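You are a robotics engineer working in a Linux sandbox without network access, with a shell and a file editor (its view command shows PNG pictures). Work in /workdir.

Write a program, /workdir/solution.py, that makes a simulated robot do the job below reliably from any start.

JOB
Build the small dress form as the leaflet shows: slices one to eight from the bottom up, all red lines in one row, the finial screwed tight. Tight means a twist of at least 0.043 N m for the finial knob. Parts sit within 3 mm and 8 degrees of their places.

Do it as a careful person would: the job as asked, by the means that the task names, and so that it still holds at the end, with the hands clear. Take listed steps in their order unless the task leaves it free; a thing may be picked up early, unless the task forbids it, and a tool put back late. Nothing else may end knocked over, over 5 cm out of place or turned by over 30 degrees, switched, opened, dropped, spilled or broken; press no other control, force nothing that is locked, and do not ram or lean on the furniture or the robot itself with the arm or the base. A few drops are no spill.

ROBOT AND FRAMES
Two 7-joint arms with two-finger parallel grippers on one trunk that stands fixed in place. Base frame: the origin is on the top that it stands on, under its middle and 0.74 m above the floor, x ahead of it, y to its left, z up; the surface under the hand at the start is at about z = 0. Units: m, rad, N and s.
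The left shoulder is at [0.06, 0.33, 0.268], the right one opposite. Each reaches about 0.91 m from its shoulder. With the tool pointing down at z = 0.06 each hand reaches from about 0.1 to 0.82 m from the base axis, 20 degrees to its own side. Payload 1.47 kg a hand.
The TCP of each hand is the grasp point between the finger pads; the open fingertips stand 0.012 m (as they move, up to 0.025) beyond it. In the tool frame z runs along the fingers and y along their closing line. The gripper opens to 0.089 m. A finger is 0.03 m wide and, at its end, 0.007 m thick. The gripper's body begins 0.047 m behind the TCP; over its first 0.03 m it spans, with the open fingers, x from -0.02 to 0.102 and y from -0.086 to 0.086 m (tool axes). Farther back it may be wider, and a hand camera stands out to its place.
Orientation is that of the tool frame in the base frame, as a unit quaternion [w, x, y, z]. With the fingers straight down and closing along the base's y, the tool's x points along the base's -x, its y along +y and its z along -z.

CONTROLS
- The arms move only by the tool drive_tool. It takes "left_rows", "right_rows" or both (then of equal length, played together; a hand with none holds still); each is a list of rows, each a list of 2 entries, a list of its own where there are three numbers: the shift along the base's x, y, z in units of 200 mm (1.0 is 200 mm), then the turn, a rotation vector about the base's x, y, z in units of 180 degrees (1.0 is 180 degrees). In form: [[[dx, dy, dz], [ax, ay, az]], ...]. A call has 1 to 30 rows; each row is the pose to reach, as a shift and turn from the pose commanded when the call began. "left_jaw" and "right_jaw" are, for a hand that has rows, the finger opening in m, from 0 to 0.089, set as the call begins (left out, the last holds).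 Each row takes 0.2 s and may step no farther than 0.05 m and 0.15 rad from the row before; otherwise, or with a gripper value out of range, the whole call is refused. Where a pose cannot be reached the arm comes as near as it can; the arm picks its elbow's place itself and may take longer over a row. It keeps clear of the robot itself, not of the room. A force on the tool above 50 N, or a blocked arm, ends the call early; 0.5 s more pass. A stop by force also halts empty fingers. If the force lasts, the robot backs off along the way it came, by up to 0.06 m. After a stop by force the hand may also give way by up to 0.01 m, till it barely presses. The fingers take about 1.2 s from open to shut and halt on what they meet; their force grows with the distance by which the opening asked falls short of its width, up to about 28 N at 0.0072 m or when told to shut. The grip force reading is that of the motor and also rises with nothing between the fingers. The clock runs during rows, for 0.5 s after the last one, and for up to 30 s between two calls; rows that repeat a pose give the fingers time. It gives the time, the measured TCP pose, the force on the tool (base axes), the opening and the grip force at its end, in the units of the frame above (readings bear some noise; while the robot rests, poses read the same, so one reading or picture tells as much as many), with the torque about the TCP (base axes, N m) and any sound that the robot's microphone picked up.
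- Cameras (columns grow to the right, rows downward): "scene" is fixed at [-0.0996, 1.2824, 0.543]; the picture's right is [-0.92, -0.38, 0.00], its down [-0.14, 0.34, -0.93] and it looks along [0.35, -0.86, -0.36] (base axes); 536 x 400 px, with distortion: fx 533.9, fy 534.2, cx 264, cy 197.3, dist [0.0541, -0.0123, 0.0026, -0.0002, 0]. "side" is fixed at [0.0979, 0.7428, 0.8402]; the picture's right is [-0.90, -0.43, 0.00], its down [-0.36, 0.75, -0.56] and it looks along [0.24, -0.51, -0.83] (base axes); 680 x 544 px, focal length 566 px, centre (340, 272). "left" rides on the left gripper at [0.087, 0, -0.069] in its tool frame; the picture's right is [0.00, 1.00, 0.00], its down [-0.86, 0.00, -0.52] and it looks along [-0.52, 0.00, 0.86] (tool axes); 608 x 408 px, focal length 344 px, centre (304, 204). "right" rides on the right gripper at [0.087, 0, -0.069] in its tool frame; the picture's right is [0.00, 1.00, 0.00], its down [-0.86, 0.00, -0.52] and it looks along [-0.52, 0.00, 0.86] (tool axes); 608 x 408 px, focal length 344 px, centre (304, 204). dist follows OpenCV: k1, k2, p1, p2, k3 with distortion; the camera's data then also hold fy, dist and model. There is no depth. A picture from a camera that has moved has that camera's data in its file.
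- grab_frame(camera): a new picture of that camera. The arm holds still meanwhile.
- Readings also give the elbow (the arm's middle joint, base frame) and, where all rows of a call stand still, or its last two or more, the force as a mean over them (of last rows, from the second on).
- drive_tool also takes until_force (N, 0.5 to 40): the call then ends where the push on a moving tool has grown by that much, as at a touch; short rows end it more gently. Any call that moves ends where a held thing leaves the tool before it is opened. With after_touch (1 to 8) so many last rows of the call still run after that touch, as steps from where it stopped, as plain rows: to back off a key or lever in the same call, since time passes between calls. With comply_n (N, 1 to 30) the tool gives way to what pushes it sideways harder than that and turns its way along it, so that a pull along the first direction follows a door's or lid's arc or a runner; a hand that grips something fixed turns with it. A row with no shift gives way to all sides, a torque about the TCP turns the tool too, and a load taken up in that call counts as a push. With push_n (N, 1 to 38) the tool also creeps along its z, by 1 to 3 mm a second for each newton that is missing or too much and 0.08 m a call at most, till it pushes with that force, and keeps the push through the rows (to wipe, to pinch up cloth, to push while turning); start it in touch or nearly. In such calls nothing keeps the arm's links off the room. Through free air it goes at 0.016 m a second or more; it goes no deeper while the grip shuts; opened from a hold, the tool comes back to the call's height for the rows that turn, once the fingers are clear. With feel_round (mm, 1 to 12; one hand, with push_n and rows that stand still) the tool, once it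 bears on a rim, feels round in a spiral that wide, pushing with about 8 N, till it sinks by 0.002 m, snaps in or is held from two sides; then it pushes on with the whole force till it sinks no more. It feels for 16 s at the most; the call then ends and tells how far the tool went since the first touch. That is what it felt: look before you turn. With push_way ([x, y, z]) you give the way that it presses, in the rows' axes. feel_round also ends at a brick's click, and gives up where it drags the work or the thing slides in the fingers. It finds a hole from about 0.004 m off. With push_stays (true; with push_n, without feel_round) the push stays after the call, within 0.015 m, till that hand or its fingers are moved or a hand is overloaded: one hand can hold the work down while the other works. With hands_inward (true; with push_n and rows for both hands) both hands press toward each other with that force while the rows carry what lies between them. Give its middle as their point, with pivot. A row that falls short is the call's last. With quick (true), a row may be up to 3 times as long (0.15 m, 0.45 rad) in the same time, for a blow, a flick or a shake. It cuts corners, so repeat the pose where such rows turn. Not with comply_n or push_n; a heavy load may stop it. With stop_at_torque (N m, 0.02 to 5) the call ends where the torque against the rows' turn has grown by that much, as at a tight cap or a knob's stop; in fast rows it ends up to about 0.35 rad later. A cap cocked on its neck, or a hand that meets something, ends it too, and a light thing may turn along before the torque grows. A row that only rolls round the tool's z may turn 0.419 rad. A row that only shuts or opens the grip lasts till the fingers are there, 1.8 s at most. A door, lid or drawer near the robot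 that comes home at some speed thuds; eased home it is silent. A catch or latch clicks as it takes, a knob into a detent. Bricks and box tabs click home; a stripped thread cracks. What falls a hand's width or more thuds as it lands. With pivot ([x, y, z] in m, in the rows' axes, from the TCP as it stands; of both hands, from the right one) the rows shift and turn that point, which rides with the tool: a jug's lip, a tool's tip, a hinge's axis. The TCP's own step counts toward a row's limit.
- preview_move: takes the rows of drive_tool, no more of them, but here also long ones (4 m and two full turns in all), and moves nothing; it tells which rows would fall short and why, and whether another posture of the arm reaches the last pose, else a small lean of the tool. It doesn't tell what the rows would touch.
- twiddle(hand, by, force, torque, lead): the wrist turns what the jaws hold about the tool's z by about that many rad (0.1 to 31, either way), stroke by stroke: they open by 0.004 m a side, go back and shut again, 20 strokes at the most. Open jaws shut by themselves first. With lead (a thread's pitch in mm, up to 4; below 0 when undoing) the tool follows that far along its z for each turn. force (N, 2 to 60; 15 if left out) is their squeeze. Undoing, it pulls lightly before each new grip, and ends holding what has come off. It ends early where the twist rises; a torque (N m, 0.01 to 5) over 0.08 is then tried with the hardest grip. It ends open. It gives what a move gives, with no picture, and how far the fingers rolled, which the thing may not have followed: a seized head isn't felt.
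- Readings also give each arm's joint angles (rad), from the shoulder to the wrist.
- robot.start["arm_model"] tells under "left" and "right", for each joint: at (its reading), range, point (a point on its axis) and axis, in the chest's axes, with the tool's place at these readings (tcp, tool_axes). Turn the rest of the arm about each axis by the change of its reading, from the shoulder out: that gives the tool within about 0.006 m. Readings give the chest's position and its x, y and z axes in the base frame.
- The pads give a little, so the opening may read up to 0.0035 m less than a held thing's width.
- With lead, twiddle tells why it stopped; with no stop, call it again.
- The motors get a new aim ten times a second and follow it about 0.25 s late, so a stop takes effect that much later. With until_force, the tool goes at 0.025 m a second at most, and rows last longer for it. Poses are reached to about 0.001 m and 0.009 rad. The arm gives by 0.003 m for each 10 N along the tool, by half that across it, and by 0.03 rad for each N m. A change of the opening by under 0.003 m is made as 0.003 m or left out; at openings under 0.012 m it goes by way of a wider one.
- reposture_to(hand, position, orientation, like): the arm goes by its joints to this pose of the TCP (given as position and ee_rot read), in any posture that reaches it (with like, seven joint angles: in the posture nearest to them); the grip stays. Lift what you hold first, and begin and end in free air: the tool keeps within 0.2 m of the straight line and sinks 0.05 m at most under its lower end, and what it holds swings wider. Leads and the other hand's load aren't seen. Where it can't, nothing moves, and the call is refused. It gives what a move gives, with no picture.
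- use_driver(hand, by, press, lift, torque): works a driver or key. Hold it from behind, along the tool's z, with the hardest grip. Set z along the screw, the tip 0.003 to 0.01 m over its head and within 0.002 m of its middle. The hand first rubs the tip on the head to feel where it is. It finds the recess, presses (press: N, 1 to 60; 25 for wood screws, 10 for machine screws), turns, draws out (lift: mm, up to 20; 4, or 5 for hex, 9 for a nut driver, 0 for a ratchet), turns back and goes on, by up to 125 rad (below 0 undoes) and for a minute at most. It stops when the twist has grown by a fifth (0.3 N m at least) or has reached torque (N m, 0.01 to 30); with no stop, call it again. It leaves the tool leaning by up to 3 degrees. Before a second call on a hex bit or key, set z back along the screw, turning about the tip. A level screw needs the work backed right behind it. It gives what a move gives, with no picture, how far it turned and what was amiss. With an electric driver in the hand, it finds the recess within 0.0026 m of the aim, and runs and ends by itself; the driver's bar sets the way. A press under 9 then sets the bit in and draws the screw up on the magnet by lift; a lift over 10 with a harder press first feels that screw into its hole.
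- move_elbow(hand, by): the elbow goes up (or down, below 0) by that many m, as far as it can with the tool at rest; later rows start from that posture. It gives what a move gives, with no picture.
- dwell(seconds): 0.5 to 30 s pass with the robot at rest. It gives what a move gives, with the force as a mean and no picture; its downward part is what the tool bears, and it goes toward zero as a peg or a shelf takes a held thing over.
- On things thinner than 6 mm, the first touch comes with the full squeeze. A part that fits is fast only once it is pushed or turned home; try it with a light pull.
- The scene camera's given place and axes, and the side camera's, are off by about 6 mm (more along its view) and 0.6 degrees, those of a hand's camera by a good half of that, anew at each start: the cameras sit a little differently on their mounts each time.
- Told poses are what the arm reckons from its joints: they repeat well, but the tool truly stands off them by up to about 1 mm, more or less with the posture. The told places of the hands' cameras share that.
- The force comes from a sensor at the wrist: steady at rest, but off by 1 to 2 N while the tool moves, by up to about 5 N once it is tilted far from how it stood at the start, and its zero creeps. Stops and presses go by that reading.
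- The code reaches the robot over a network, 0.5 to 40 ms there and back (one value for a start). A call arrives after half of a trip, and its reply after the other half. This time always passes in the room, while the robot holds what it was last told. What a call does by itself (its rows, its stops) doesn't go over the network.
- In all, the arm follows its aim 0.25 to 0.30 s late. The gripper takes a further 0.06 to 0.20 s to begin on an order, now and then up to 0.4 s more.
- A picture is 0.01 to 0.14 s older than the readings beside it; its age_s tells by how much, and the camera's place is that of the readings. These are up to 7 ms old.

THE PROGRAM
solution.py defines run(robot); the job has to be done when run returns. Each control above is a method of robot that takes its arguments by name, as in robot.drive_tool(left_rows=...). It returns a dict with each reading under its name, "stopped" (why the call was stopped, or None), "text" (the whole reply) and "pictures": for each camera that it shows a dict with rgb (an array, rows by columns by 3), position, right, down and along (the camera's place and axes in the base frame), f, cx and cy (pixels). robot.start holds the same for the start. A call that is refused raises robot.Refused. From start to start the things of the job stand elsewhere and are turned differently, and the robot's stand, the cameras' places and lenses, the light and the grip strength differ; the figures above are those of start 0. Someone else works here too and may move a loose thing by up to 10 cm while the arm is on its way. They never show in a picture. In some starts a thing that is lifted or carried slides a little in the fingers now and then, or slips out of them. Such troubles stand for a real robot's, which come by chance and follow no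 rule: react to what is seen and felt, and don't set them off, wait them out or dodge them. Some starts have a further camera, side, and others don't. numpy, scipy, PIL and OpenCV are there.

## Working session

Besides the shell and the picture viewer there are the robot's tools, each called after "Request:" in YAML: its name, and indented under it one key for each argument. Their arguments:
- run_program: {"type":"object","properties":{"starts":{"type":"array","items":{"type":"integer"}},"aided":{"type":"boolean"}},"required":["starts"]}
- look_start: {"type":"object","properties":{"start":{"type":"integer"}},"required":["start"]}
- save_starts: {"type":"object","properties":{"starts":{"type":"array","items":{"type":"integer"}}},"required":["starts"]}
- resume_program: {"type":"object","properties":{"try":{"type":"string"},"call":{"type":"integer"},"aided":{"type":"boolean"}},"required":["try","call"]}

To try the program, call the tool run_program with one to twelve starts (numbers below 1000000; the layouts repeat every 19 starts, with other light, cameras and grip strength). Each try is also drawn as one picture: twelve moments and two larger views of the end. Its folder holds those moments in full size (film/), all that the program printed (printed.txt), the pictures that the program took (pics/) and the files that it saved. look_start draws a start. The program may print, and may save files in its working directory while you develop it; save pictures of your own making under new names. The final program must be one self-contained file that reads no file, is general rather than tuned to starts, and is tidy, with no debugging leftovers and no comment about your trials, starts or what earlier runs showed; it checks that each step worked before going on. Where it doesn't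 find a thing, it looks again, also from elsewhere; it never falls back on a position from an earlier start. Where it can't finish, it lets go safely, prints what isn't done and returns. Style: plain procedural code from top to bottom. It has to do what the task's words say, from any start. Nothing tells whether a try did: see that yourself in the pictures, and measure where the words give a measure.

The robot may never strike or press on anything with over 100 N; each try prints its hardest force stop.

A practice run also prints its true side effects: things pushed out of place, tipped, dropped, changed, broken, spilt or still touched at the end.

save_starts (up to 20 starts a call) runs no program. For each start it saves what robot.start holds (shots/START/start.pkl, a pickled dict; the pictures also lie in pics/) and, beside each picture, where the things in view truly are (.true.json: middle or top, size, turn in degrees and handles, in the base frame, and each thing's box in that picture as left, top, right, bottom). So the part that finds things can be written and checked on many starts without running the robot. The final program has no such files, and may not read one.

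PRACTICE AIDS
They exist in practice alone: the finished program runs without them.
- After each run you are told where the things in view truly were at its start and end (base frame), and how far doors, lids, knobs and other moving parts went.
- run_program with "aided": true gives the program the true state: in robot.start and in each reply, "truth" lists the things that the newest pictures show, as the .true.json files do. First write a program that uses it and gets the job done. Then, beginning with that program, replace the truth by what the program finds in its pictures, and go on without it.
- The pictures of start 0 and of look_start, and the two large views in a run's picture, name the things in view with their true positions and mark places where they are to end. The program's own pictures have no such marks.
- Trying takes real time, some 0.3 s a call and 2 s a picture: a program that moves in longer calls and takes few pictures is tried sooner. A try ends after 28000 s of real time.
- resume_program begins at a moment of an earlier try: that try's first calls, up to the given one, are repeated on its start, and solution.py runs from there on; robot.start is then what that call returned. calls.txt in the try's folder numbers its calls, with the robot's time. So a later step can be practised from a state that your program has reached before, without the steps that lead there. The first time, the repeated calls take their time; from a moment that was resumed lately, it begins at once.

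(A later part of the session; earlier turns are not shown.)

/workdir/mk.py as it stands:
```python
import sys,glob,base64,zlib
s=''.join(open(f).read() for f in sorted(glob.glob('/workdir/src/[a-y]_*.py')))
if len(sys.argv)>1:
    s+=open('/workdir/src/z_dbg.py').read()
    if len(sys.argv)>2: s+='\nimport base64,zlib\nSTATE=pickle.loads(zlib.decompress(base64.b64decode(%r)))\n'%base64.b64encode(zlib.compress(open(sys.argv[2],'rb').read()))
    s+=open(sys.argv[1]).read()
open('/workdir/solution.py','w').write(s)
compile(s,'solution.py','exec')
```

```bash
cd /workdir && cat src/e_parts.py src/h_survey.py src/i_setup.py
```

```text
# ---------------------------------------------------------------- the parts (sizes in mm)
# A part's frame: origin under its middle, z up, the red line toward -y, the thick peg toward -x.

SLICES = [f"slice {number}" for number in range(1, 9)]
ORDER = ["foot", "stem", "plate", *SLICES, "neck block", "finial"]
LINED = ["foot", "plate", *SLICES]
SECTIONS = np.array([(40.0, 25.0, 27.0), (41.6, 25.8, 29.8), (38.1, 24.6, 27.3), (30.9, 21.5, 20.5),
                     (28.4, 21.2, 19.1), (33.0, 26.6, 20.5), (37.0, 31.9, 22.3), (42.8, 23.8, 22.6)])
BULGES = np.array([(1.3, 0.9, 1.2), (1.1, 1.0, 0.8), (1.1, 0.4, 0.1), (-0.1, -0.3, 0.0),
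                   (0.8, -0.7, 0.3), (0.1, -0.1, 0.4), (0.7, 0.8, 1.1)])
SHOULDER = [(0, 42.8, 23.8, 22.6), (4, 44.6, 22.4, 22.0), (8, 45.2, 20.3, 21.1), (12, 42.3, 17.8, 19.5),
            (15, 36.6, 16.6, 17.8), (18, 30.9, 14.9, 15.8)]
RED_WIDTHS = [10.4, 10.0, 8.3, 7.1, 7.5, 9.4, 10.0, 11.0]
RED = np.array([0.75, -1.25, 0.5], np.float32)
BRASS = np.array([0.3, 0.8, -0.6], np.float32)
DARK = np.array([-0.4, -0.4, -0.2], np.float32)
DIGITS = """
...---.. ..-++-.. .-###+.. ..-###-. .------. ........ .+####+. ...--...
..-+#-.. .-####+. .+#+##-. ..-###-. .+####-. ..-++-.. .+++##+. .-####-.
.-###-.. .+#+-##. .++--#+. ..+#+#-. .+#+--.. .-####-. ....+#+. .+#++#+.
..-+#-.. .##--##. ....+#+. ..#++#-. .+#--... .+#--#+. ...-##-. .+#--#+.
...+#-.. .-+.-#+. ...-##-. .-#-+#-. .+####-. .+#-.--. ...-#+.. .+#-+#+.
...+#-.. ....+#-. ...-##-. .+#.+#-. .+#++#+. .##---.. ...+#-.. .-####-.
...+#-.. ...-#+.. ....+#+. .++.+#-. .--.-#+. .#####-. ..-##... .+#++#-.
...+#-.. ..-##-.. .++.-#+. .#+-+#+. ....-#+. .##++#+. ..-#+... .+#--#+.
...+#-.. ..+#-... .##.-#+. -######. .++.-#+. .##--#+. ..+#-... .+#.-#+.
...+#-.. .-##-... .+#+##-. .---+#+. .##--#+. .##--#+. ..##-... .+#--#+.
...+#-.. .+####+. .-+##+.. ....+#-. .+####-. .+#++#+. .-##.... .-####-.
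...++-.. .++++++. ........ .....-.. ..++++.. .-####-. ..--.... ..+++-..
""".split()


def oval(z, half_length, front, back, power=2.27, count=64):
    angle = (np.arange(count) + 0.5) * 2 * np.pi / count
    x, y = np.cos(angle), np.sin(angle)
    radius = (np.abs(x) ** power + np.abs(y) ** power) ** (-1 / power)
    return np.column_stack([half_length * radius * x, np.where(y < 0, front, back) * radius * y, np.full(count, z)])


def turned(profile, x=0.0, count=32):
    return np.array([oval(z, r, r, r, 2, count) + [x, 0, 0] for z, r in profile])


def square_peg(bottom, top, half):
    return np.array([[(x, y, z) for x, y in ((half, half), (-half, half), (-half, -half), (half, -half))]
                     for z in (bottom, top)])


def round_pegs(z):
    return [turned([(z, r), (z + 6.6, r)], x, 16) for x, r in ((-12, 4.55), (12, 3.25))]


def solid(pieces, rise, period, red=(), red_width=0.0, holes=(), mark=None, faces=()):
    """A model made of convex pieces from the bottom up, each a pile of rings.

    The next part sits higher by rise. The part looks the same after a turn by period. A red line runs along the
    (y, z) points of red, and holes are rings in the underside. By its mark it is known when it stands upright,
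    by the marks on its faces when it has tumbled.
    """
    vertices, built = np.zeros((0, 3)), []
    for rings in pieces:
        index = len(vertices) + np.arange(rings.size // 3).reshape(rings.shape[:2])
        ahead = np.roll(rings, -1, 1)
        sides = unit(np.cross(ahead[1:] - rings[:-1], rings[1:] - ahead[:-1]))
        lid = np.broadcast_to(UP, sides[:1].shape)
        edges = np.stack([np.vstack([index, index[:-1]]), np.vstack([np.roll(index, -1, 1), index[1:]])], 2)
        normals = np.stack([np.vstack([-lid, sides, sides]), np.vstack([sides, lid, np.roll(sides, 1, 1)])], 2)
        sharp = normals.prod(2).sum(2) < 0.62
        built.append({"index": index.ravel(), "edges": edges[sharp], "normals": normals[sharp],
                      "red": np.zeros(sharp.sum(), bool), "base": rings[0, 0, 2] / 1000})
        vertices = np.vstack([vertices, rings.reshape(-1, 3)])
    lines = [(np.vstack([ring, ring[0]]), np.tile(-UP, (len(ring), 1)), False) for ring in holes]
    for side in (1, -1) if len(red) else ():
        path = np.column_stack([np.full(len(red), side * red_width / 2), red])
        lines.append((path[::side], unit(np.cross([1, 0, 0], np.diff(path, axis=0)))[::side], True))
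    body = built[0]
    for path, outward, is_red in lines:
        index = len(vertices) + np.arange(len(path))
        body["edges"] = np.vstack([body["edges"], np.column_stack([index[:-1], index[1:]])])
        body["normals"] = np.vstack([body["normals"], np.stack([outward, outward], 1)])
        body["red"] = np.append(body["red"], np.full(len(outward), is_red))
        vertices = np.vstack([vertices, path])
    return {"vertices": vertices / 1000, "pieces": built, "rise": rise / 1000, "period": period, "mark": mark,
            "faces": faces, "body": pieces[0].reshape(-1, 3) / 1000,
            "radius": np.hypot(*vertices[:, :2].T).max() / 1000}


def marking(x, y, z, ink, colour, anchor=(0, 0, 0)):
    """A pattern on a part: how much of the colour lies at which points. Its anchor shows as a small spot."""
    return {"points": np.stack(np.broadcast_arrays(x, y, z), -1).reshape(-1, 3) / 1000, "colour": colour,
            "ink": unit((ink - np.mean(ink)).ravel()), "anchor": np.array(anchor) / 1000}


def digit(k, x, y):
    ink = np.pad([[".-+#".index(c) / 3 for c in row] for row in DIGITS[k::8]], 1)
    across, along = np.meshgrid(np.arange(-4.5, 5), np.arange(6.5, -7, -1))
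    return marking(x + across, y + along, 18, cv2.GaussianBlur(ink, (0, 0), 0.5), DARK, (x, y, 18))


def red_line(near, far):
    """A red line on a part's top, between two (y, z) points."""
    x, part = np.meshgrid(np.arange(-6.0, 7), np.linspace(0, 1, 10))
    return marking(x, *(a + (b - a) * part for a, b in zip(near, far)), np.exp(-(x / 1.6) ** 2), RED)


def dots(places, radii, z, height, colour):
    """Holes or peg tops at these x, each sampled on two circles inside it and on two round it."""
    x, ring, angle = np.meshgrid(places, np.arange(4), np.arange(12) * np.pi / 6, indexing="ij")
    radius = np.array(radii)[:, :, None]
    return marking(x + radius * np.cos(angle), radius * np.sin(angle), z + height * (ring < 2), 1.0 * (ring < 2),
                   colour, (places[0], 0, z + height))


def slice_rings(k):
    if k == 7:
        return SHOULDER
    return [(18 * u, *((1 - u) * SECTIONS[k] + u * SECTIONS[k + 1] + 4 * u * (1 - u) * BULGES[k]))
            for u in np.linspace(0, 1, 5)]


def slice_body(k):
    return np.array([oval(*ring) for ring in slice_rings(k)])


def hole(radius):
    return dots((0,), [(0.35 * radius, 0.7 * radius, 1.65 * radius, 2.2 * radius)], 0, 0, DARK)


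def slice_model(k):
    pegs, mark = (round_pegs(18), digit(k, 0, -13)) if k < 7 else ([square_peg(18, 24.4, 4.0)], digit(k, 19, 0))
    red = [(-front, z) for z, _, front, _ in slice_rings(k)[:5 if k < 7 else 4]]
    holes = [oval(0, r, r, r, 2, 16) + [x, 0, 0] for x, r in ((-12, 5.2), (12, 3.9))]
    under = dots((-12, 12), [(2, 4, 6.5, 9), (1.4, 2.8, 5.1, 7.5)], 0, 0, DARK)
    return solid([slice_body(k), *pegs], 18, 2 * np.pi, red, RED_WIDTHS[k], holes, mark, (mark, under))


STUD = dots((0,), [(0.7, 1.6, 7.5, 10)], 15, 7, BRASS)
MODELS = {
    "foot": solid([turned([(0, 55.3), (5.9, 55.3), (8.8, 52.3), (18, 12)], count=72), square_peg(18, 27.5, 5.1)],
                  18, 2 * np.pi, [(-52, 9.2), (-24, 13.2), (-17, 16.4)], 2.8, mark=red_line((-24, 13.2), (-48, 9.8))),
    "stem": solid([turned([(0, 14), (13, 14), (18.3, 9)]), turned([(18.3, 9), (25.6, 13), (27.6, 13.1)]),
                   square_peg(28, 34.6, 5.1)], 28, np.pi / 2, faces=(None, hole(5.5))),
    "plate": solid([np.array([oval(z, *SECTIONS[0]) for z in (0, 12)]), *round_pegs(12)], 12, 2 * np.pi,
                   [(-25.3, 0), (-25.3, 12.3), (-11, 12.3)], 2.1, square_peg(0, 1, 5.6)[:1],
                   mark=red_line((-12, 12.3), (-22, 12.3)),
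                   faces=(dots((-12, 12), [(1.5, 3, 11, 15), (1, 2, 10, 14)], 12, 6.6, -DARK), hole(5.5))),
    **{name: slice_model(k) for k, name in enumerate(SLICES)},
    "neck block": solid([turned([(0, 12.8), (14.9, 12.6)]), turned([(16, 2.8), (23.5, 2.6)], count=16)], 16, 0,
                        mark=STUD, faces=(STUD, hole(4.5))),
    "finial": solid([turned([(0, 8.9), (4, 9.7), (8, 10.5), (12, 10.9), (15, 10.5), (18, 9.1), (20, 5.2), (21, 2)])],
                    21, 0, holes=turned([(0, 3.0)], count=16), faces=(None, hole(3.0))),
    "torso": solid([slice_body(k) + [0, 0, 57.5 + 18 * k] for k in range(2, 8)], 202, 2 * np.pi)}
SEATS = dict(zip(ORDER, np.cumsum([0] + [MODELS[name]["rise"] for name in ORDER])))


# ---------------------------------------------------------------- looking round

def fixed_balls(job):
    """What stands on the table and may hide a part: the arms' columns, the camera stand and the form."""
    columns = [arm["balls"][arm["link"] == 0] for arm in job["arm"].values()]
    return np.vstack([*columns, pedestal_balls()[:20], form_balls(job)])


def on_open_table(job, places):
    """Which places lie on the table, clear of the robot, the leaflet and the form."""
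    aside, ahead = places[:, 1] - job["room"]["middle"], job["room"]["leaflet"] - places[:, 0]
    free = ball_gaps(places[:, None], 0.012, fixed_balls(job)) > 0
    return free & (places[:, 0] > -0.05) & (ahead > np.where(np.abs(aside) < 0.25, -0.01, -0.15)) & (aside > -0.68)


def anywhere(job):
    """A test that allows all places on the table, those by the form too."""
    return lambda places: on_open_table({**job, "form": None}, places)


def table_spots(job, x, y, reach_x, reach_y):
    """A grid of places round (x, y) at which a part might stand."""
    spots = np.mgrid[x - reach_x:x + reach_x:0.025, y - reach_y:y + reach_y:0.025, 0.02:0.021].reshape(3, -1).T
    return spots[on_open_table(job, spots)]


def spots_shown(job, hand, tool, spots, distance):
    """Which spots the hand's camera would show well from this pose."""
    view = {**job["lens"][hand], "tool": tool, "mount": job["mount"][hand], "jaw": jaw_of(job, hand), "covers": []}
    eye, balls = camera_of(view)[:3, 3], fixed_balls(job)
    rays = spots - eye
    length = np.linalg.norm(rays, axis=1)
    shown = in_sight(view, project(view, spots), 0.035 * view["f"] / distance)
    shown &= (length < 1.25 * distance) & (rays[:, 2] < -0.72 * length)
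    along = np.clip(unit(rays) @ (balls[:, :3] - eye).T, 0, length[:, None] - 0.02)
    passing = np.linalg.norm(eye + along[..., None] * unit(rays)[:, None] - balls[:, :3], axis=2)
    return shown & np.all(passing > np.minimum(balls[:, 3] + 0.01, cdist(spots, balls[:, :3]) - 0.005), axis=1)


def views_over(job, hand, spots, distance):
    """Moves the hand from one vantage to the next till its camera has shown the spots, and yields each view."""
    rng, tools = job["chance"], []
    for spot in spots[rng.integers(0, len(spots), 120)] if len(spots) else ():
        inward = job["arm"][hand]["point"][0] - spot
        tool = pointing_down(*spot, np.arctan2(inward[1], inward[0]) + rng.uniform(-1.9, 1.9), rng.uniform(-0.3, 0.3))
        camera = tool @ job["mount"][hand]
        tools.append(shift(*(spot - apply(camera, [0, -0.12 * distance, distance]))) @ tool)
    if not tools:
        return
    Q, gaps = postures(job, hand, np.array(tools)[:, None])
    tools, Q = np.array(tools)[gaps > 0.015], Q[gaps > 0.015]
    shown = np.array([spots_shown(job, hand, tool, spots, distance) for tool in tools]).reshape(len(tools), len(spots))
    while shown.sum(1).max(initial=0) > min(2, len(spots) // 4):
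        best = np.argmax(shown.sum(1) / (4 + np.abs(Q - joints(job, hand)).max(1)))
        if travel(job, hand, tools[best], Q[best]):
            yield look(job, hand)
            shown[:, shown[best]] = False
        shown[best] = False


def hands_near(job, y):
    return HANDS if y > job["room"]["middle"] else HANDS[::-1]


def views_round(job, T, height=0.0, distance=0.27):
    """Yields views of the table at some height: round the pose T if there is one, then all over."""
    middle = job["room"]["middle"]
    areas = [] if T is None else [(hand, T[0, 3], T[1, 3], 0.125, 0.125) for hand in hands_near(job, T[1, 3])]
    for reach_x, reach_y in ((0.26, 0.22), (0.36, 0.34)):
        areas += [(hand, 0.26, middle + side * reach_y, reach_x, reach_y) for hand, side in zip(HANDS[::-1], (-1, 1))]
    for hand, *area in areas:
        park(job, other_hand(hand))
        yield from views_over(job, hand, table_spots(job, *area) + height * UP, distance)


def loose_parts(job):
    return ORDER[ORDER.index(job["top"]) + 1:]


def seat_of(job, name):
    return job["form"] @ shift(0, 0, SEATS[name])


def whereabouts(job):
    """The likeliest pose of each loose part that has been seen, and the view of it. No two share a place."""
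    found = {}
    for _, name, T, view in sorted(job["sightings"], key=lambda sighting: -sighting[0]):
        if name not in found and all(np.linalg.norm((T - other)[:2, 3]) > 0.018 for other, _ in found.values()):
            found[name] = T, view
    return found


def forget(job, name):
    job["sightings"] = [sighting for sighting in job["sightings"] if sighting[1] != name]


def remember(job, name, T, view):
    """Notes a part's pose as surer than all earlier sightings."""
    forget(job, name)
    job["sightings"].append((2.0 + job["now"]["time"], name, T, view))


def note_parts(job, view):
    job["sightings"] += recognise(view, loose_parts(job), 0.003, lambda places: on_open_table(job, places))


def survey(job):
    """Looks over the table till all loose parts have been seen."""
    for view in views_round(job, None):
        note_parts(job, view)
        if set(loose_parts(job)) <= set(whereabouts(job)):
            break


def close_views(job, place):
    """Up to three views of a place from close by and from different sides, the steepest first."""
    tools = np.array([pointing_down(*place, yaw, lean) @ shift(-0.02, 0, -back)
                      for yaw in np.arange(12) * np.pi / 6 for lean in (0.3, 0, -0.3) for back in (0.11, 0.17, 0.24)])
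    views = []
    for hand in hands_near(job, place[1]):
        if len(views) < 2:
            park(job, other_hand(hand))
            set_jaw(job, hand, 0.02)
            Q, gaps = postures(job, hand, tools[:, None])
            eyes = (tools @ job["mount"][hand])[:, :3, 3] - place
            merit = unit(eyes)[:, 2] - 3 * np.linalg.norm(eyes, axis=1) - 0.01 * np.abs(Q - joints(job, hand)).max(1)
            for k in np.argsort(-merit):
                novel = all(unit(eyes[k]) @ unit(camera_of(view)[:3, 3] - place) < 0.84 for view in views)
                if len(views) < 3 and novel and gaps[k] > 0.005 \
                        and spots_shown(job, hand, tools[k], place[None], 0.3)[0] and travel(job, hand, tools[k], Q[k]):
                    views.append(look(job, hand))
    return views


def examine(job, name, guess):
    """Looks closely where a part seems to be, and notes it if it is there, whichever way up. True if it is."""
    views = close_views(job, middle_of(name, guess))
    if len(views) < 2:
        return False
    score, T = likeliest_pose(views, name, guess)
    seated = sits_right(job, name, T) and min(edge_score(view, name, T) for view in views) > 0.42
    if not (is_convincing(name, score) or seated) or is_taken(job, name, T):
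        return False
    remember(job, name, settled(name, T), views[0])
    return True


def is_taken(job, name, T):
    """Whether another part is known to be where this one would be."""
    others = [middle_of(other, pose) for other, (pose, _) in whereabouts(job).items() if other != name]
    others += [middle_of(other, seat_of(job, other)) for other in ORDER[:ORDER.index(job["top"]) + 1]]
    return cdist([middle_of(name, T)], others).min() < 0.011


def find_part(job, name, last):
    """Looks for a part that is missing: round its last place, all over the table and on the form. True if found."""
    seat, examined = seat_of(job, name), []
    if last is not None and np.linalg.norm((last - seat)[:2, 3]) < 0.06 and examine(job, name, seat):
        return True
    for view in views_round(job, last):
        note_parts(job, view)
        guesses = [T for other, (T, _) in whereabouts(job).items() if other == name]
        guesses += [T for score, T in tumbled_guesses([view], name, 0.003, anywhere(job)) if is_convincing(name, score)]
        forget(job, name)
        for T in guesses:
            place = middle_of(name, T)
            if not is_taken(job, name, T) and all(np.linalg.norm(place - other) > 0.02 for other in examined):
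                examined.append(place)
                if examine(job, name, T):
                    return True
    return examine(job, name, seat)


def find_form(job):
    """Looks for the foot, or for the highest slice on it. True if found."""
    name = "foot" if SEATS[job["top"]] < SEATS["slice 1"] else min(job["top"], "slice 8", key=ORDER.index)
    start = shift(0.3, 0.06, 0) if job["form"] is None else job["form"]
    for view in views_round(job, start, SEATS[name], 0.36 - 0.6 * SEATS[name]):
        found = recognise(view, [name], SEATS[name], anywhere(job))
        if found:
            T = best_of(found)[2]
            job["form"] = upright(T[0, 3], T[1, 3], 0, yaw_of(T))
            return True
    return False


# ---------------------------------------------------------------- getting ready

def new_job(robot):
    """All that is known about the robot and the work. The room is taken as tight till it has been seen."""
    job = {"robot": robot, "now": dict(robot.start), "chance": np.random.default_rng(0),
           "arm": {hand: build_arm(robot.start, hand) for hand in HANDS},
           "shut": dict.fromkeys(HANDS, False), "form": None, "top": "foot",
           "sightings": [], "tried grips": [], "tried ways": []}
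    arm, pictures = job["arm"]["right"], robot.start["pictures"]
    reached = np.min(ball_centres(arm, joints(job, "right"))[0, :, 1] - arm["balls"][:, 3])
    job["room"] = {"leaflet": 0.42, "middle": min(0.225, reached + WALL - 0.01)}
    job["told mount"] = {hand: inverse(tool_pose(job, hand)) @ told_camera(pictures[hand]) for hand in HANDS}
    job["mount"] = dict(job["told mount"])
    job["lens"] = {hand: make_view(pictures[hand], None, None, 0) for hand in HANDS}
    return job


def leaflet_edge(job, views):
    """How far ahead the leaflet begins: where, behind the foot, the yellow of the wood gives way to paper."""
    room = job["room"]
    points = np.moveaxis(np.mgrid[room["leaflet"] - 0.05:0.62:0.005, -0.08:0.081:0.01, :1], 0, -1)[:, :, 0]
    points[..., 1] += room["middle"]
    yellow = []
    for view in views:
        places = project(view, points)
        seen = in_sight(view, places.reshape(-1, 2)).reshape(places.shape[:2])
        yellow.append(np.ma.array(np.log(pixels(view["rgb"], places) + 8) @ [1, 0, -1], mask=~seen))
    profile = np.ma.median(np.ma.hstack(yellow), axis=1).filled(0.0)
    drop = np.convolve(profile, [-0.25] * 4 + [0.25] * 4, "valid")
    return points[4 + drop.argmax(), 0, 0] - 0.012 if drop.max() > 0.15 else room["leaflet"]


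def calibrate(job, hand):
    """Views the foot from all round to learn how the hand's camera truly sits. False if the foot didn't stay."""
    x, y, _ = job["form"][:3, 3]
    vantages = [(0.9, 0.08), (1.7, 0.2), (2.5, 0.07), (3.0, 0.1), (-2.5, 0.2), (-1.7, 0.08), (-0.9, 0.16), (0, 0.1)]
    tools = np.array([pointing_down(x, y, 0.01, yaw, lean) @ shift(0, 0, -back)
                      for yaw, back in vantages for lean in (0, 0.35, -0.3)])
    Q, gaps = postures(job, hand, tools[:, None], "table")
    chosen = np.argmax(gaps.reshape(-1, 3) > 0.012, axis=1) + 3 * np.arange(len(vantages))
    views = []
    for k in chosen[np.argsort(-Q[chosen, 6] * np.sign(joints(job, hand)[6]))]:
        if gaps[k] > 0.012 and travel(job, hand, tools[k], Q[k]):
            views.append(look(job, hand))
            if edge_score(views[-1], "foot", measure(views[-1:], "foot", job["form"], 0.025, 0.02)) < 0.35:
                return False
    if len(views) < 4:
        return False
    T, mount = refine(views, "foot", job["form"], [0.01, 0.01, 0.0005, 0.002, 0.002, 0.1],
                      (25, 10, 9, 9, 7, 6, 5, 4, 3, 2, 2), [0.005] * 3 + [0.01] * 3)
    views = [{**view, "mount": mount} for view in views]
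    if min(edge_score(view, "foot", T) for view in views) < 0.45:
        return False
    job["mount"][hand], job["form"] = mount, upright(T[0, 3], T[1, 3], 0, yaw_of(T))
    job["room"]["leaflet"] = leaflet_edge(job, views)
    return True


def get_ready(job):
    """Finds the foot, calibrates both hand cameras on it and surveys the parts. True if building can begin."""
    for hand in HANDS:
        set_jaw(job, hand, 0.02)
    if not find_form(job):
        return False
    x, y, _ = job["form"][:3, 3]
    job["room"] = {"leaflet": max(job["room"]["leaflet"] - 0.01, x + 0.12), "middle": y}
    for hand in HANDS:
        for attempt in range(5):
            park(job, other_hand(hand))
            if calibrate(job, hand):
                break
            if attempt == 4 or not find_form(job):
                return False
    survey(job)
    return True
```

```bash
cd /workdir && cat src/j_grasp.py
```

```text
# ---------------------------------------------------------------- ways to hold a part
# A grip is (the tool's pose in the part's frame, the width held, a drawback).

LEANS = (0.3, -0.3, 0.45, -0.45, 0.6, 0.9)


def upright_grips(name, leans):
    """Keyed parts are held by their pegs, round ones by the body."""
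    model = MODELS[name]
    over = model["rise"] + 0.001
    if not model["period"]:
        holds = [(0, 0.0055, yaw, off, 2 * model["radius"], 0.3 * abs(off))
                 for yaw in np.arange(12) * np.pi / 6 for off in ((0, 0.007, -0.007) if leans == (0,) else (0,))]
    elif name in ("stem", "slice 8"):
        holds = [(0, over, yaw, 0, 0.0102 if name == "stem" else 0.008, 0) for yaw in np.arange(4) * np.pi / 2]
    else:
        holds = [(-0.00065, over, yaw, 0, 0.0316, 0) for yaw in (np.pi / 2, -np.pi / 2)]
        holds += [(-0.012, over, yaw + side, 0, 0.009, 0.011) for yaw in (-0.5, 0, 0.5) for side in (0, np.pi)]
    return [(pointing_down(x, 0, z + 0.005 * abs(np.sin(lean)), yaw, lean)
             @ shift(off + 0.01 * np.sign(lean), 0, -fingertip(width)), width, drawback + 0.01 * abs(lean))
            for x, z, yaw, off, width, drawback in holds for lean in leans]


def finger_room(name, T, tool, width, tip):
    """How far the fingers' corners, at z = tip in the tool's frame, stay above the part's lowest point."""
    corners = [[x, side * (width / 2 + 0.007), tip] for x in (-0.015, 0.015) for side in (-1, 1)]
    return apply(tool, corners)[:, 2].min() - lowest_point(name, T)


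def righted(name, T, G, width):
    """How this grip can best set down a part that lay at T, at the origin: so that it stands, or else on its side."""
    for tilt in [*np.arange(0, 0.7, 0.07), *np.arange(1.6, tilt_of(T), 0.1), tilt_of(T)]:
        pose = turn(*(tilt_of(T) - tilt) * unit(np.cross(T[:3, 2], UP))) @ T
        pose[:3, 3] = 0, 0, -(MODELS[name]["vertices"] @ pose[2, :3]).min()
        tool = pose @ G
        steep = tool[2, 2] < -0.57 and tool[2, 0] > -0.53
        if steep and finger_room(name, pose, tool, width, fingertip(width)) > 0.0005:
            break
    return pose


def tumbled_grips(name, T):
    """Grips on the body: from its underside for a slice or the plate, else from above and best so as to right it."""
    lined, grips = name in LINED, []
    core = turn(np.pi, 0, 0) if lined else shift(0, 0, 0.012 if name == "finial" else 0.008) @ turn(0, -tilt_of(T), 0)
    yaws = np.arange(4) * np.pi / 2 if lined or abs(T[2, 2]) < 0.3 else (0, np.pi)
    ways = [(0.009, 0), (0.019, 0)] if lined else [(0.011, roll) for roll in (0, 0.3, -0.3, 0.55, -0.55)]
    for yaw, lean, off, (depth, roll) in product(yaws, (0, 0.25, -0.25, 0.5, -0.45, 0.8), (0, 0.008, -0.008), ways):
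        tips = turn(0, 0, roll) @ core @ pointing_down(0, 0, 0, yaw, lean) @ shift(off, 0, depth)
        x, y, z = apply(inverse(tips), MODELS[name]["vertices"]).T
        under = np.abs(x) < 0.015
        raised = max(0.0, 0.002 - finger_room(name, T, T @ tips, np.ptp(y[under]), 0)) / max(-(T @ tips)[2, 2], 0.1)
        between = y[under & (z < -raised)]
        if raised < depth - 0.003 and len(between) > 8 and np.ptp(between) < OPEN - 0.012:
            width = np.ptp(between)
            G = tips @ shift(0, between.max() - width / 2, -fingertip(width) - raised)
            wedge = np.ptp(y[under]) - width
            left = 25 * abs(off) + abs(lean) / 2 if lined else max(tilt_of(righted(name, T, G, width)), 0.35)
            grips.append((G, width, 0.03 * left + 0.4 * raised + 3 * wedge + 0.02 * abs(roll)))
    return grips


def in_the_way(job, name, tool, width):
    """The other loose parts that the open fingers would meet on their way down to this tool pose."""
    names = []
    for other, (T, _) in whereabouts(job).items():
        x, y, z = apply(inverse(tool) @ T, MODELS[other]["vertices"]).T
        if other != name and np.any((np.abs(x) < 0.016) & (np.abs(y) < width / 2 + 0.014) & (z < fingertip(width))):
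            names.append(other)
    return names


def crowding(view, name, T, G, width):
    """How much stands where the fingers would come down beside the part."""
    x, y = np.meshgrid(np.arange(-0.018, 0.0181, 0.002), width / 2 + np.arange(0.001, 0.017, 0.002))
    prints = np.vstack([np.column_stack([x.ravel(), side * y.ravel(), np.full(x.size, 0.022)]) for side in (1, -1)])
    slope = roughness(covered_by(view, name, T), apply(T @ G, prints))
    return np.maximum(np.nan_to_num(slope, nan=0.03) - 0.025, 0).mean()


def seat_turns(name):
    """The turns about the form's axis with which a part may be brought to its seat."""
    return [turn(0, 0, yaw) for yaw in np.arange(0, 6.2, MODELS[name]["period"] or np.pi / 6)]


def seat_stroke(name, seat, held):
    """The tool's poses for setting a part on: beside and above the seat, on it, and any rolls needed there."""
    tool = seat @ inverse(held)
    aside = apply(held, MODELS[name]["body"])[:, 0].max() + 0.012
    rolled = [seat @ turn(0, 0, -roll) @ inverse(held) for roll in (0.8, 1.6) if name == "neck block"]
    return [shift(0, 0, 0.05) @ tool @ shift(-max(aside, 0.03), 0, 0), tool, *rolled]


def tried(job, hand, tools):
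    """For each tool pose, a drawback that grows each time that this hand has tried it at this step of the job."""
    earlier = [tool for who, tool in job["tried grips"] if who == hand]
    return sum(0.02 * (np.abs(tools - tool).max((1, 2)) < 0.1) for tool in earlier)


def choose_grip(job, hand, name, leans, to_seat):
    """The hand's best grip on a part as (tool in the part's frame, width, posture above it), or None."""
    T, view = whereabouts(job)[name]
    grips = tumbled_grips(name, T) if is_tumbled(name, T) else upright_grips(name, leans)
    if not grips:
        return None
    options, widths, drawbacks = (np.array(column) for column in zip(*grips))
    tools = T @ options
    Q, gaps = postures(job, hand, np.stack([tools @ shift(0, 0, -0.07), tools], 1), "table")
    if to_seat:
        served = options if MODELS[name]["period"] else options[:1]
        strokes = [seat_stroke(name, seat_of(job, name) @ spin, inverse(G))
                   for G in served for spin in seat_turns(name)]
        gaps = np.minimum(gaps, postures(job, hand, strokes, "form")[1].reshape(len(served), -1).max(1))
    if is_tumbled(name, T) or not MODELS[name]["period"]:
        drawbacks = drawbacks + [1.5 * crowding(view, name, T, G, width)
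                                 + 0.03 * len(in_the_way(job, name, T @ G, width)) for G, width, _ in grips]
    merit = np.minimum(gaps, 0.015) - drawbacks - 0.0005 * np.abs(Q[:, 6]) - tried(job, hand, tools)
    best = first_reachable(job, hand, Q, merit, gaps > 0)
    return None if best is None else (options[best], widths[best], Q[best])


def plan_grip(job, name):
    """The hand and grip for a part, and whether that grip also serves to set it on the form."""
    T = whereabouts(job)[name][0]
    kinds = [(LEANS, False)] if is_tumbled(name, T) else [((0,), True), ((0,), False), (LEANS, False)]
    ways = [(hand, *kind) for kind in kinds for hand in hands_near(job, T[1, 3])]
    earlier = [way for where, way in job["tried ways"] if np.linalg.norm(where - T[:3, 3]) < 0.05]
    for hand, leans, to_seat in sorted(ways, key=lambda way: earlier.count(way) // 2):
        park(job, other_hand(hand))
        grip = choose_grip(job, hand, name, leans, to_seat)
        if grip is not None:
            job["tried ways"].append((T[:3, 3], (hand, leans, to_seat)))
            return hand, grip, to_seat
    return None, None, False


# ---------------------------------------------------------------- taking a part and putting it down

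def back_off(job, hand, distance=0.06):
    return glide(job, hand, tool_pose(job, hand) @ shift(0, 0, -distance), 0.015)


def holding(job, hand, width):
    return abs(jaw_of(job, hand) - width) < 0.003


def is_loaded(job, hand):
    return job["shut"][hand] and jaw_of(job, hand) > 0.004


def let_go(job, hand):
    set_jaw(job, hand, jaw_of(job, hand) + 0.012)
    back_off(job, hand)


def grasp(job, hand, name, T, G, width, posture):
    """Measures a part from close by and shuts the fingers on it. Gives its pose in the tool's frame, or None."""
    set_jaw(job, hand, width + 0.012)
    job["tried grips"].append((hand, T @ G))
    if not travel(job, hand, T @ G @ shift(0, 0, -0.07), posture):
        return None
    forget(job, name)
    views, flat = [look(job, hand)], tilt_of(T) < 0.2 and T[2, 3] < 0.012
    T = measure(views, name, T, 0.012, 0.01 if flat else 0.05)
    if not (likeness(views[0], name, T) if flat else edge_score(views[0], name, T) > 0.38):
        back_off(job, hand, 0.03)
        return None
    glide(job, hand, settled(name, T) @ G @ shift(0, 0, -0.03), 0.012, until_force=6)
    views.append(look(job, hand))
    T = measure(views, name, T, 0.003, 0.05)
    if edge_score(views[1], name, T) > 0.35:
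        T = settled(name, T)
        if not glide(job, hand, T @ G, 0.005, until_force=6) and is_tumbled(name, T):    # a finger is on a tray's rim
            back_off(job, hand, 0.002)
        if np.linalg.norm((T @ G - tool_pose(job, hand))[:3, 3]) < (0.0115 if is_tumbled(name, T) else 0.0025):
            set_jaw(job, hand, 0)
            if holding(job, hand, width):
                return inverse(tool_pose(job, hand)) @ T
            set_jaw(job, hand, width + 0.012)
    back_off(job, hand)
    return None


def lower(job, hand, goal, force):
    """Sinks slowly to just under goal, or till the tool meets something. Gives the height left above goal."""
    rows = rows_to(job, hand, shift(0, 0, -0.003) @ goal, 0.001)
    across, spin = rows[-1]
    early = np.minimum(1, np.arange(1, len(rows) + 1) / 3)
    rows = [([*across[:2] * part, move[2]], spin * part) for (move, _), part in zip(rows, early)]
    drive(job, hand, rows, until_force=force)
    return (tool_pose(job, hand) - goal)[2, 3]


def free_spots(job, hand, name):
    """A few bare places, well within the hand's reach, that have room for the part; the best first."""
    room, step = job["room"], 0.0025
    grid = np.stack(np.mgrid[0.05:0.6:step, room["middle"] - 0.55:room["middle"] + 0.45:step, 0.004:0.005], 3)[:, :, 0]
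    spots = grid.reshape(-1, 3)
    away = cdist(spots[:, :2], [job["arm"][hand]["point"][0, :2], job["arm"][other_hand(hand)]["point"][0, :2],
                                (0.05, 0), job["form"][:2, 3], whereabouts(job)[name][0][:2, 3]])
    aside = spots[:, 1] - room["middle"]
    handy = np.all(away[:, :4] > [0.22, 0.22, 0.16, 0.15], axis=1) & (away[:, 0] < 0.55)
    handy &= (aside < 0.37) & (aside > -0.48) & (spots[:, 0] < room["leaflet"] + 0.08)
    handy &= (spots[:, 0] < room["leaflet"] - 0.05) | (np.abs(aside) > 0.33)
    park(job, other_hand(hand))
    for wanted in (handy & (away[:, 4] < 0.28), handy):
        for view in views_over(job, hand, spots[wanted][::97], 0.33):
            bare = (roughness(view, grid) < 0.04).astype(np.uint8)
            space = cv2.distanceTransform(bare, cv2.DIST_L2, 5).ravel() * step
            space *= wanted & (np.linalg.norm(spots - camera_of(view)[:3, 3], axis=1) < 0.4)
            fit = np.flatnonzero(space > max(MODELS[name]["radius"] + 0.007, 0.035))
            fit = fit[np.argsort(0.1 * np.abs(away[fit, 0] - 0.36) - np.minimum(space[fit], 0.06))]
            if len(fit):
                return list(spots[fit[::len(fit) // 5 + 1], :2])
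    return []


def can_be_righted(job, hand, name, poses):
    """For poses of a part on its side that differ only in their bearing, whether the hand reaches its best grip."""
    lying = [settled(name, T) for T in poses]
    G = min(tumbled_grips(name, lying[0]), key=lambda grip: grip[2])[0]
    return postures(job, hand, [[T @ G @ shift(0, 0, -0.07), T @ G] for T in lying], "table")[1] > 0.005


def put_down(job, hand, name, held, T, places):
    """Sets the held part down as upright as it can: at one of these places, or else back at T, where it lay.

    Gives the part's pose, or None.
    """
    pose = righted(name, T, inverse(held), jaw_of(job, hand))
    for (x, y), room in [(place, 0.005) for place in places] + [(T[:2, 3], -0.003)]:
        poses = level_poses([(x, y, 0)], np.arange(12) * np.pi / 6) @ pose
        tools = poses @ inverse(held)
        strokes = np.stack([shift(0, 0, 0.06) @ tools, tools, tools @ shift(0, 0, -0.06)], 1)
        Q, gaps = postures(job, hand, strokes, "table")
        merit = np.minimum(gaps, 0.03) - 0.001 * np.abs(Q - joints(job, hand)).max(1)
        if name not in LINED and 1 < tilt_of(pose) < 2:
            merit += 0.03 * can_be_righted(job, hand, name, poses)
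        best = first_reachable(job, hand, Q, merit, gaps > room)
        if best is not None and travel(job, hand, strokes[best, 0], Q[best]):
            glide(job, hand, shift(0, 0, 0.016) @ tools[best], 0.012, until_force=6)
            if is_loaded(job, hand):
                lower(job, hand, tools[best], 4)
            if is_loaded(job, hand):
                let_go(job, hand)
                return shift(0, 0, TRAY / 2) @ poses[best]
        if not is_loaded(job, hand):
            break
    return None


def unload(job, hand):
    """If the hand still holds something, lowers it straight down till it touches and lets go."""
    if is_loaded(job, hand):
        tool = tool_pose(job, hand)
        glide(job, hand, shift(0, 0, 0.02 - tool[2, 3]) @ tool, 0.01, until_force=4)
        set_jaw(job, hand, jaw_of(job, hand) + 0.012)
        glide(job, hand, shift(0, 0, 0.06) @ tool_pose(job, hand), 0.015)


def plan_meeting(job, giver, name, held):
    """Where the other hand can take an upturned part by its pegs: (its pose, giver's posture, grip), or None."""
    taker = other_hand(giver)
    grips = [grip for grip in upright_grips(name, (0,)) if grip[2] == 0]
    toward = np.pi / 2 * (1 if taker == "left" else -1)
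    low, high = [0.2, -0.15, 0.16, toward - 1, 1, 0], [0.42, 0.15, 0.38, toward + 1, 1.8, 6.3]
    poses = np.array([upright(x, y, z, bearing) @ turn(0, slope, 0) @ turn(0, 0, spin)
                      for x, y, z, bearing, slope, spin in job["chance"].uniform(low, high, (200, 6))])
    poses = poses[np.linalg.norm((poses - job["form"])[:, :2, 3], axis=1) > 0.14]
    gives = np.stack([poses @ inverse(held), poses @ inverse(held) @ shift(0, 0, -0.06)], 1)
    Q, gaps = level_postures(job, giver, gives, "table")
    merit = np.minimum(gaps, 0.025) - 0.001 * np.abs(Q - joints(job, giver)).sum(1)
    for k in np.argsort(-merit)[:min(40, np.sum(gaps > 0.01))]:
        met = supposing(job, giver, Q[k])
        tools = np.array([poses[k] @ G for G, _, _ in grips])
        P, room = level_postures(met, taker, np.stack([tools @ shift(0, 0, -0.07), tools], 1), "hand")
        best = first_reachable(met, taker, P, room, room > 0.008)
        if best is not None and gaps[k] > 0.01 and route(job, giver, joints(job, giver), Q[k]):
            return poses[k], Q[k], (*grips[best][:2], P[best])
    return None


def hand_over(job, giver, name, held):
    """Passes an upturned part to the other hand. Gives the hand that then holds it, and its pose in that hand."""
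    for _ in range(3):
        plan = plan_meeting(job, giver, name, held) if is_loaded(job, giver) else None
        if plan and travel(job, giver, plan[0] @ inverse(held), plan[1]) and is_loaded(job, giver):
            taken = grasp(job, other_hand(giver), name, tool_pose(job, giver) @ held, *plan[2])
            if taken is not None:
                let_go(job, giver)
                park(job, giver)
                return other_hand(giver), taken
            park(job, other_hand(giver))
    return giver, held
```

```bash
cd /workdir && cat src/k_build.py src/l_screw.py src/m_run.py; python3 mk.py ex11.py; cp -r src old/src_043
```

```text
# ---------------------------------------------------------------- setting a part on the form

def pose_in_hand(view, name, held):
    """The held part's pose in the tool's frame as this view shows it, or None if it isn't there."""
    T = search(view, name, view["tool"] @ held, 0.005, np.radians([0, -4, 4, -8, 8, -12, 12]) if name in LINED else [0])
    T, _ = refine([view], name, T, [0.003, 0.003, 0.002, 0.03, 0.03, 0.1 if name in LINED else 1e-5])
    return inverse(view["tool"]) @ T if edge_score(view, name, T) > 0.4 else None


def askew(job, name, T):
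    """How far a part's red line is turned from the foot's."""
    return wrap(yaw_of(T) - yaw_of(job["form"])) if name in LINED else 0.0


def aim_on_top(job, view, name):
    """The pose at which the part is to go on, measured from the form's top; None if the top isn't there."""
    top = job["top"]
    T = measure([view], top, seat_of(job, top), 0.01)
    if edge_score(view, top, T) < 0.36:
        return None
    off = (T - seat_of(job, top))[:2, 3]
    if np.linalg.norm(off) > 0.004:
        job["form"] = shift(*off, 0) @ job["form"]
    return upright(*T[:2, 3], SEATS[name], yaw_of(job["form"]) + askew(job, top, T))


def has_caught(job, hand, held):
    """Whether the held finial's thread has caught: the neck block then rises with it, a little way on its peg."""
    pressed, views = tool_pose(job, hand), []
    for height in (0.001, 0.0055):
        glide(job, hand, shift(0, 0, height) @ pressed, 0.002)
        views.append(look(job, hand))
    glide(job, hand, shift(0, 0, 0.001) @ pressed, 0.001, until_force=5)
    first = covered_by(views[0], "finial", views[0]["tool"] @ held)
    line = outline(first, MODELS["neck block"], search(first, "neck block", seat_of(job, "neck block"), 0.007))
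    steps = np.array([(0, row) for row in range(-10, 4)])
    before, after = (outline_scores(view, line, steps).argmax() for view in views)
    return before - after < 3


def press_home(job, hand, name, seat, held, feel):
    """Lowers the held part onto the pegs, and if it may, feels round for them. True if it went home."""
    goal = seat @ inverse(held)
    if name == "finial":
        return lower(job, hand, goal, 5) < 0.0058 or has_caught(job, hand, held)
    if name == "neck block":    # nothing shows how its square socket is turned, so it is tried in small steps
        for roll in np.arange(0.0, 1.6, 0.075):
            goal = seat @ turn(0, 0, -roll) @ inverse(held)
            if roll:
                glide(job, hand, shift(0, 0, 0.003) @ tool_pose(job, hand))
                glide(job, hand, shift(0, 0, 0.0105) @ goal, 0.001)
            if lower(job, hand, goal, 5) < 0.002 or jaw_of(job, hand) < 0.004:
                return True
        return False
    if lower(job, hand, goal, 7) > 0.0025 and feel and jaw_of(job, hand) > 0.004:
        drive(job, hand, [(np.zeros(3), np.zeros(3))] * 3, push_n=8, feel_round=3)
    return (tool_pose(job, hand) - goal)[2, 3] < 0.0025


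def square_up(job, hand, name, held):
    """Brings the seated part, within the joints' play, to the form's axis and red line, so that errors don't add up."""
    glide(job, hand, shift(0, 0, 0.0018) @ tool_pose(job, hand))    # takes the pressure off
    if MODELS[name]["period"]:
        held = pose_in_hand(look(job, hand), name, held)
    if held is not None:
        T = tool_pose(job, hand) @ held
        off = (job["form"] - T)[:2, 3]
        off = unit(off) * np.clip(np.linalg.norm(off) - 0.0003, 0, 0.002)
        back = np.clip(-askew(job, name, T), -0.2, 0.2)
        if np.linalg.norm(off) > 0.0003 or abs(back) > 0.02:
            glide(job, hand, shift(*off, 0) @ T @ turn(0, 0, back) @ inverse(held), 0.0005)


def set_on(job, hand, name, held, width):
    """Brings the held part to the form and seats it. True if it went home; the hand then still holds it."""
    for attempt in range(4):
        spins = seat_turns(name)
        strokes = [seat_stroke(name, seat_of(job, name) @ spin, held) for spin in spins]
        Q, gaps = postures(job, hand, strokes, "form")
        best = np.argmax(np.minimum(gaps, 0.02) - 0.001 * np.abs(Q - joints(job, hand)).max(1))
        if gaps[best] < -0.003 or not travel(job, hand, strokes[best][0], Q[best]) or not holding(job, hand, width):
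            return False
        view = look(job, hand)
        held = pose_in_hand(view, name, held)
        if held is None:
            return False
        seat = aim_on_top(job, covered_by(view, name, view["tool"] @ held), name)
        if seat is None:
            back_off(job, hand, 0.04)
            if not find_form(job):
                return False
            park(job, other_hand(hand))
            continue
        seat = seat @ spins[best]
        for height, stride in ((0.024, 0.015), (0.013, 0.006)):
            if holding(job, hand, width):
                glide(job, hand, shift(0, 0, height) @ seat @ inverse(held), stride)
        again = pose_in_hand(look(job, hand), name, held)
        if again is not None and np.abs(apply(again - held, MODELS[name]["vertices"])[:, :2]).max() > 0.0012:
            held = again
        for _ in range(2):
            hover = shift(0, 0, 0.013) @ seat @ inverse(held)
            if np.linalg.norm((hover - tool_pose(job, hand))[:2, 3]) > 0.0004:
                glide(job, hand, hover, 0.003)
        if holding(job, hand, width) and press_home(job, hand, name, seat, held, attempt > 0):
            if holding(job, hand, width) and name != "finial":
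                square_up(job, hand, name, held)
            return holding(job, hand, width)
        back_off(job, hand, 0.04)
        if not holding(job, hand, width):
            return False
    return False


def sits_right(job, name, T):
    x, y, z = (T - seat_of(job, name))[:3, 3]
    return np.hypot(x, y) < 0.005 and abs(askew(job, name, T)) < 0.14 and tilt_of(T) < 0.1 \
        and -0.005 < z < (0.007 if name == "finial" else 0.0035)


def is_seated(job, view, name):
    """Whether the view shows the part on its seat."""
    T = measure([view], name, seat_of(job, name), 0.006)
    return edge_score(view, name, T) > 0.36 and sits_right(job, name, T)


def move_part(job, name, hand, grip, to_seat):
    """Takes a part to its seat, or else to a free spot where it stands better. Gives where it was last known to be."""
    T = whereabouts(job)[name][0]
    upturned = name in LINED and is_tumbled(name, T)
    places = [] if to_seat else free_spots(job, other_hand(hand) if upturned else hand, name)
    park(job, other_hand(hand))
    held = grasp(job, hand, name, T, *grip)
    if held is None:
        return T
    back_off(job, hand)
    if upturned:
        hand, held = hand_over(job, hand, name, held)
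    if to_seat and holding(job, hand, grip[1]) and set_on(job, hand, name, held, grip[1]):
        let_go(job, hand)
        if is_seated(job, look(job, hand), name):
            job["top"] = name
    elif is_loaded(job, hand):
        T = put_down(job, hand, name, held, T, places)
        if T is not None and tilt_of(T) < 0.01:
            remember(job, name, T, look(job, hand))
    unload(job, hand)
    last = tool_pose(job, hand) @ held
    if job["shut"][hand]:    # the part has slipped out; the fingers must not open between its pegs
        back_off(job, hand, 0.03)
        set_jaw(job, hand, 0.02)
    return last


def make_room(job, name, tool, width):
    """Sets aside a neighbour that keeps the fingers from a part. True if there was one to take."""
    for other in in_the_way(job, name, tool, width):
        hand, grip, _ = plan_grip(job, other)
        if hand is not None:
            move_part(job, other, hand, grip, False)
            return True
    return False


def add_part(job, name):
    """Finds a part and sets it on the form, trying again where something goes wrong. True if it is on."""
    last = None
    for _ in range(14):
        if name not in whereabouts(job) and not find_part(job, name, last):
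            return False
        last = whereabouts(job)[name][0]
        if sits_right(job, name, last):
            job["top"] = name
        else:
            hand, grip, to_seat = plan_grip(job, name)
            if hand is None or make_room(job, name, last @ grip[0], grip[1]):
                forget(job, name)
            else:
                last = move_part(job, name, hand, grip, to_seat)
        if job["top"] == name:
            forget(job, name)
            return True
    return False


# ---------------------------------------------------------------- screwing the finial tight

def side_grips():
    """Level grips on the chest, each (the tool's pose in the form's frame, the width held, a drawback)."""
    holds = [(-0.0048, 0.166, yaw, 0, 0.0547, 0) for yaw in (0, np.pi)]
    holds += [(0, 0.15, yaw, rise, 0.073, 0.005) for yaw in (np.pi / 2, -np.pi / 2) for rise in (0, 0.2)]
    return [(pointing_down(0, y, z, yaw + skew, rise - np.pi / 2) @ shift(0, 0, -0.006),
             width, drawback + 0.06 * abs(skew))
            for y, z, yaw, rise, width, drawback in holds for skew in (0, 0.2, -0.2)]


def plan_screwing(job, hand):
    """The hand's grip on the finial as (tool pose, posture above it), or None."""
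    G = pointing_down(0, 0, 0.004 + fingertip(2 * MODELS["finial"]["radius"]), 0)
    tools = [seat_of(job, "finial") @ spin @ G for spin in seat_turns("finial")]
    strokes = [[shift(0, 0, 0.06) @ tool, *(tool @ turn(0, 0, 1.05 * k) for k in range(4))] for tool in tools]
    Q, gaps = postures(job, hand, strokes, "form")
    best = first_reachable(job, hand, Q, np.minimum(gaps, 0.02) - 0.002 * np.abs(np.abs(Q[:, 6]) - np.pi / 2), gaps > 0)
    return None if best is None else (tools[best], Q[best])


def plan_steadying(job):
    """The best grip on the chest that leaves the finial to the other hand: (hand, grip, width, posture), or None."""
    options, widths, drawbacks = (np.array(column) for column in zip(*side_grips()))
    tools, plans = job["form"] @ options, []
    for hand in HANDS:
        Q, gaps = level_postures(job, hand, np.stack([tools @ shift(0, 0, -0.085), tools], 1), "form")
        effort = 0.001 * np.abs(Q - joints(job, hand)).sum(1)
        merit = np.minimum(gaps, 0.025) - drawbacks - effort - tried(job, hand, tools)
        plans += [(merit[k], hand, k, Q[k]) for k in np.flatnonzero(gaps > 0.003)]
    for _, hand, k, Q in sorted(plans, key=lambda plan: -plan[0]):
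        (gripping,), _ = solve_joints(job["arm"][hand], tools[k:k + 1], Q[None])
        if plan_screwing(supposing(job, hand, gripping), other_hand(hand)) and route(job, hand, joints(job, hand), Q):
            return hand, options[k], widths[k], Q
    return None


def measure_torso(job, hand):
    """The pose of the pile of slices as a level hand sees it, or None if it isn't there."""
    view = look(job, hand)
    T, _ = refine([view], "torso", job["form"], [0.004, 0.004, 0.0005, 0.001, 0.001, 0.02], (20, 8, 6, 5, 4, 3, 2, 2))
    return T if edge_score(view, "torso", T) > 0.3 else None


def steady(job, hand, G, width, posture):
    """Takes the form by its chest. True if the hand holds it."""
    set_jaw(job, hand, OPEN)
    job["tried grips"].append((hand, job["form"] @ G))
    if not travel(job, hand, job["form"] @ G @ shift(0, 0, -0.085), posture):
        return False
    T = measure_torso(job, hand)
    if T is None:
        return False
    if glide(job, hand, shift(*(T - job["form"])[:2, 3], 0) @ job["form"] @ G, 0.008, until_force=5):
        set_jaw(job, hand, 0)
        if holding(job, hand, width):
            return True
    release_form(job, hand)
    return False


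def release_form(job, hand):
    set_jaw(job, hand, OPEN)
    back_off(job, hand, 0.085)


def measure_finial(job, view):
    """The finial's pose on the form as a view from above shows it, or None if it isn't there."""
    T = measure([view], "finial", shift(0, 0, 0.002) @ seat_of(job, "finial"), 0.008)
    return T if edge_score(view, "finial", T) > 0.4 else None


def centre_form(job, holder):
    """The steadying hand brings the top back to the foot's middle and red line. Gives the finial's pose, or None."""
    form = job["form"]
    for _ in range(3):
        view = look(job, other_hand(holder))
        T = measure_finial(job, view)
        if T is None or np.linalg.norm((form - T)[:2, 3]) > 0.006:
            break
        skew = askew(job, "slice 8", measure([view], "slice 8", seat_of(job, "slice 8"), 0.006))
        if np.linalg.norm((form - T)[:2, 3]) < 0.001 and abs(skew) < 0.04:
            break
        back = shift(*0.7 * (form - T)[:2, 3], 0) @ form @ turn(0, 0, np.clip(-0.5 * skew, -0.04, 0.04))
        glide(job, holder, back @ inverse(form) @ tool_pose(job, holder), 0.001)
    return T


def screw_down(job, hand):
    """Turns the finial till the twist has risen to what is asked. True if it has and the finial is down."""
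    width = 2 * MODELS["finial"]["radius"]
    set_jaw(job, hand, width + 0.012)
    plan = plan_screwing(job, hand)
    if plan is None or not travel(job, hand, shift(0, 0, 0.06) @ plan[0], plan[1]):
        return False
    T = measure_finial(job, look(job, hand))
    if T is None:
        return False
    tight, grip = False, shift(*(T - seat_of(job, "finial"))[:2, 3], 0) @ plan[0]
    for _ in range(14):    # the fingers creep up the round knob, so they are set anew for each turn
        if not glide(job, hand, grip, 0.008, until_force=5):
            break
        reply = call(job, "twiddle", hand=hand, by=2 * np.pi, force=15, torque=TWIST, lead=1.0)
        tight = "rose to the torque" in reply["text"]
        if tight or reply["stopped"]:
            break
    if tight:    # the screwing has dragged the neck block to one end of its play: bring it back to the middle
        set_jaw(job, hand, 0)
        glide(job, hand, tool_pose(job, hand) @ turn(0, 0, -0.1))
    set_jaw(job, hand, width + 0.012)
    back_off(job, hand)
    T = centre_form(job, other_hand(hand))
    return tight and T is not None and sits_right(job, "finial", T) and T[2, 3] < SEATS["finial"] + 0.003


def tighten(job):
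    """One hand steadies the form while the other screws the finial down. True if it is tight."""
    for attempt in range(4):
        if attempt and not find_form(job):
            return False
        for hand in HANDS:
            park(job, hand)
        plan = plan_steadying(job)
        if plan and steady(job, *plan):
            holder = plan[0]
            tight = screw_down(job, other_hand(holder))
            park(job, other_hand(holder))
            release_form(job, holder)
            if tight:
                return measure_torso(job, holder) is not None
    return False


# ---------------------------------------------------------------- the job

def build(job):
    """Does the job's steps in their order. Gives what isn't done, or None."""
    if not get_ready(job):
        return "the foot wasn't found or didn't stay in place, so nothing is built"
    for name in loose_parts(job):
        if not add_part(job, name):
            return "these parts are not on the form: " + ", ".join(loose_parts(job))
        job.update({"tried grips": [], "tried ways": []})
        print(name, "is on")
    return None if tighten(job) else "the finial isn't known to be tight"


def run(robot):
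    job = new_job(robot)
    try:
        undone = build(job)
    except robot.Refused as refusal:
        undone = f"the work stopped with the {job['top']} on top, as a move was refused ({refusal})"
    for hand in HANDS:
        unload(job, hand)
    for hand in HANDS:
        park(job, hand)
    print("Not done: " + undone if undone else "The dress form is built and its finial is tight.")
```

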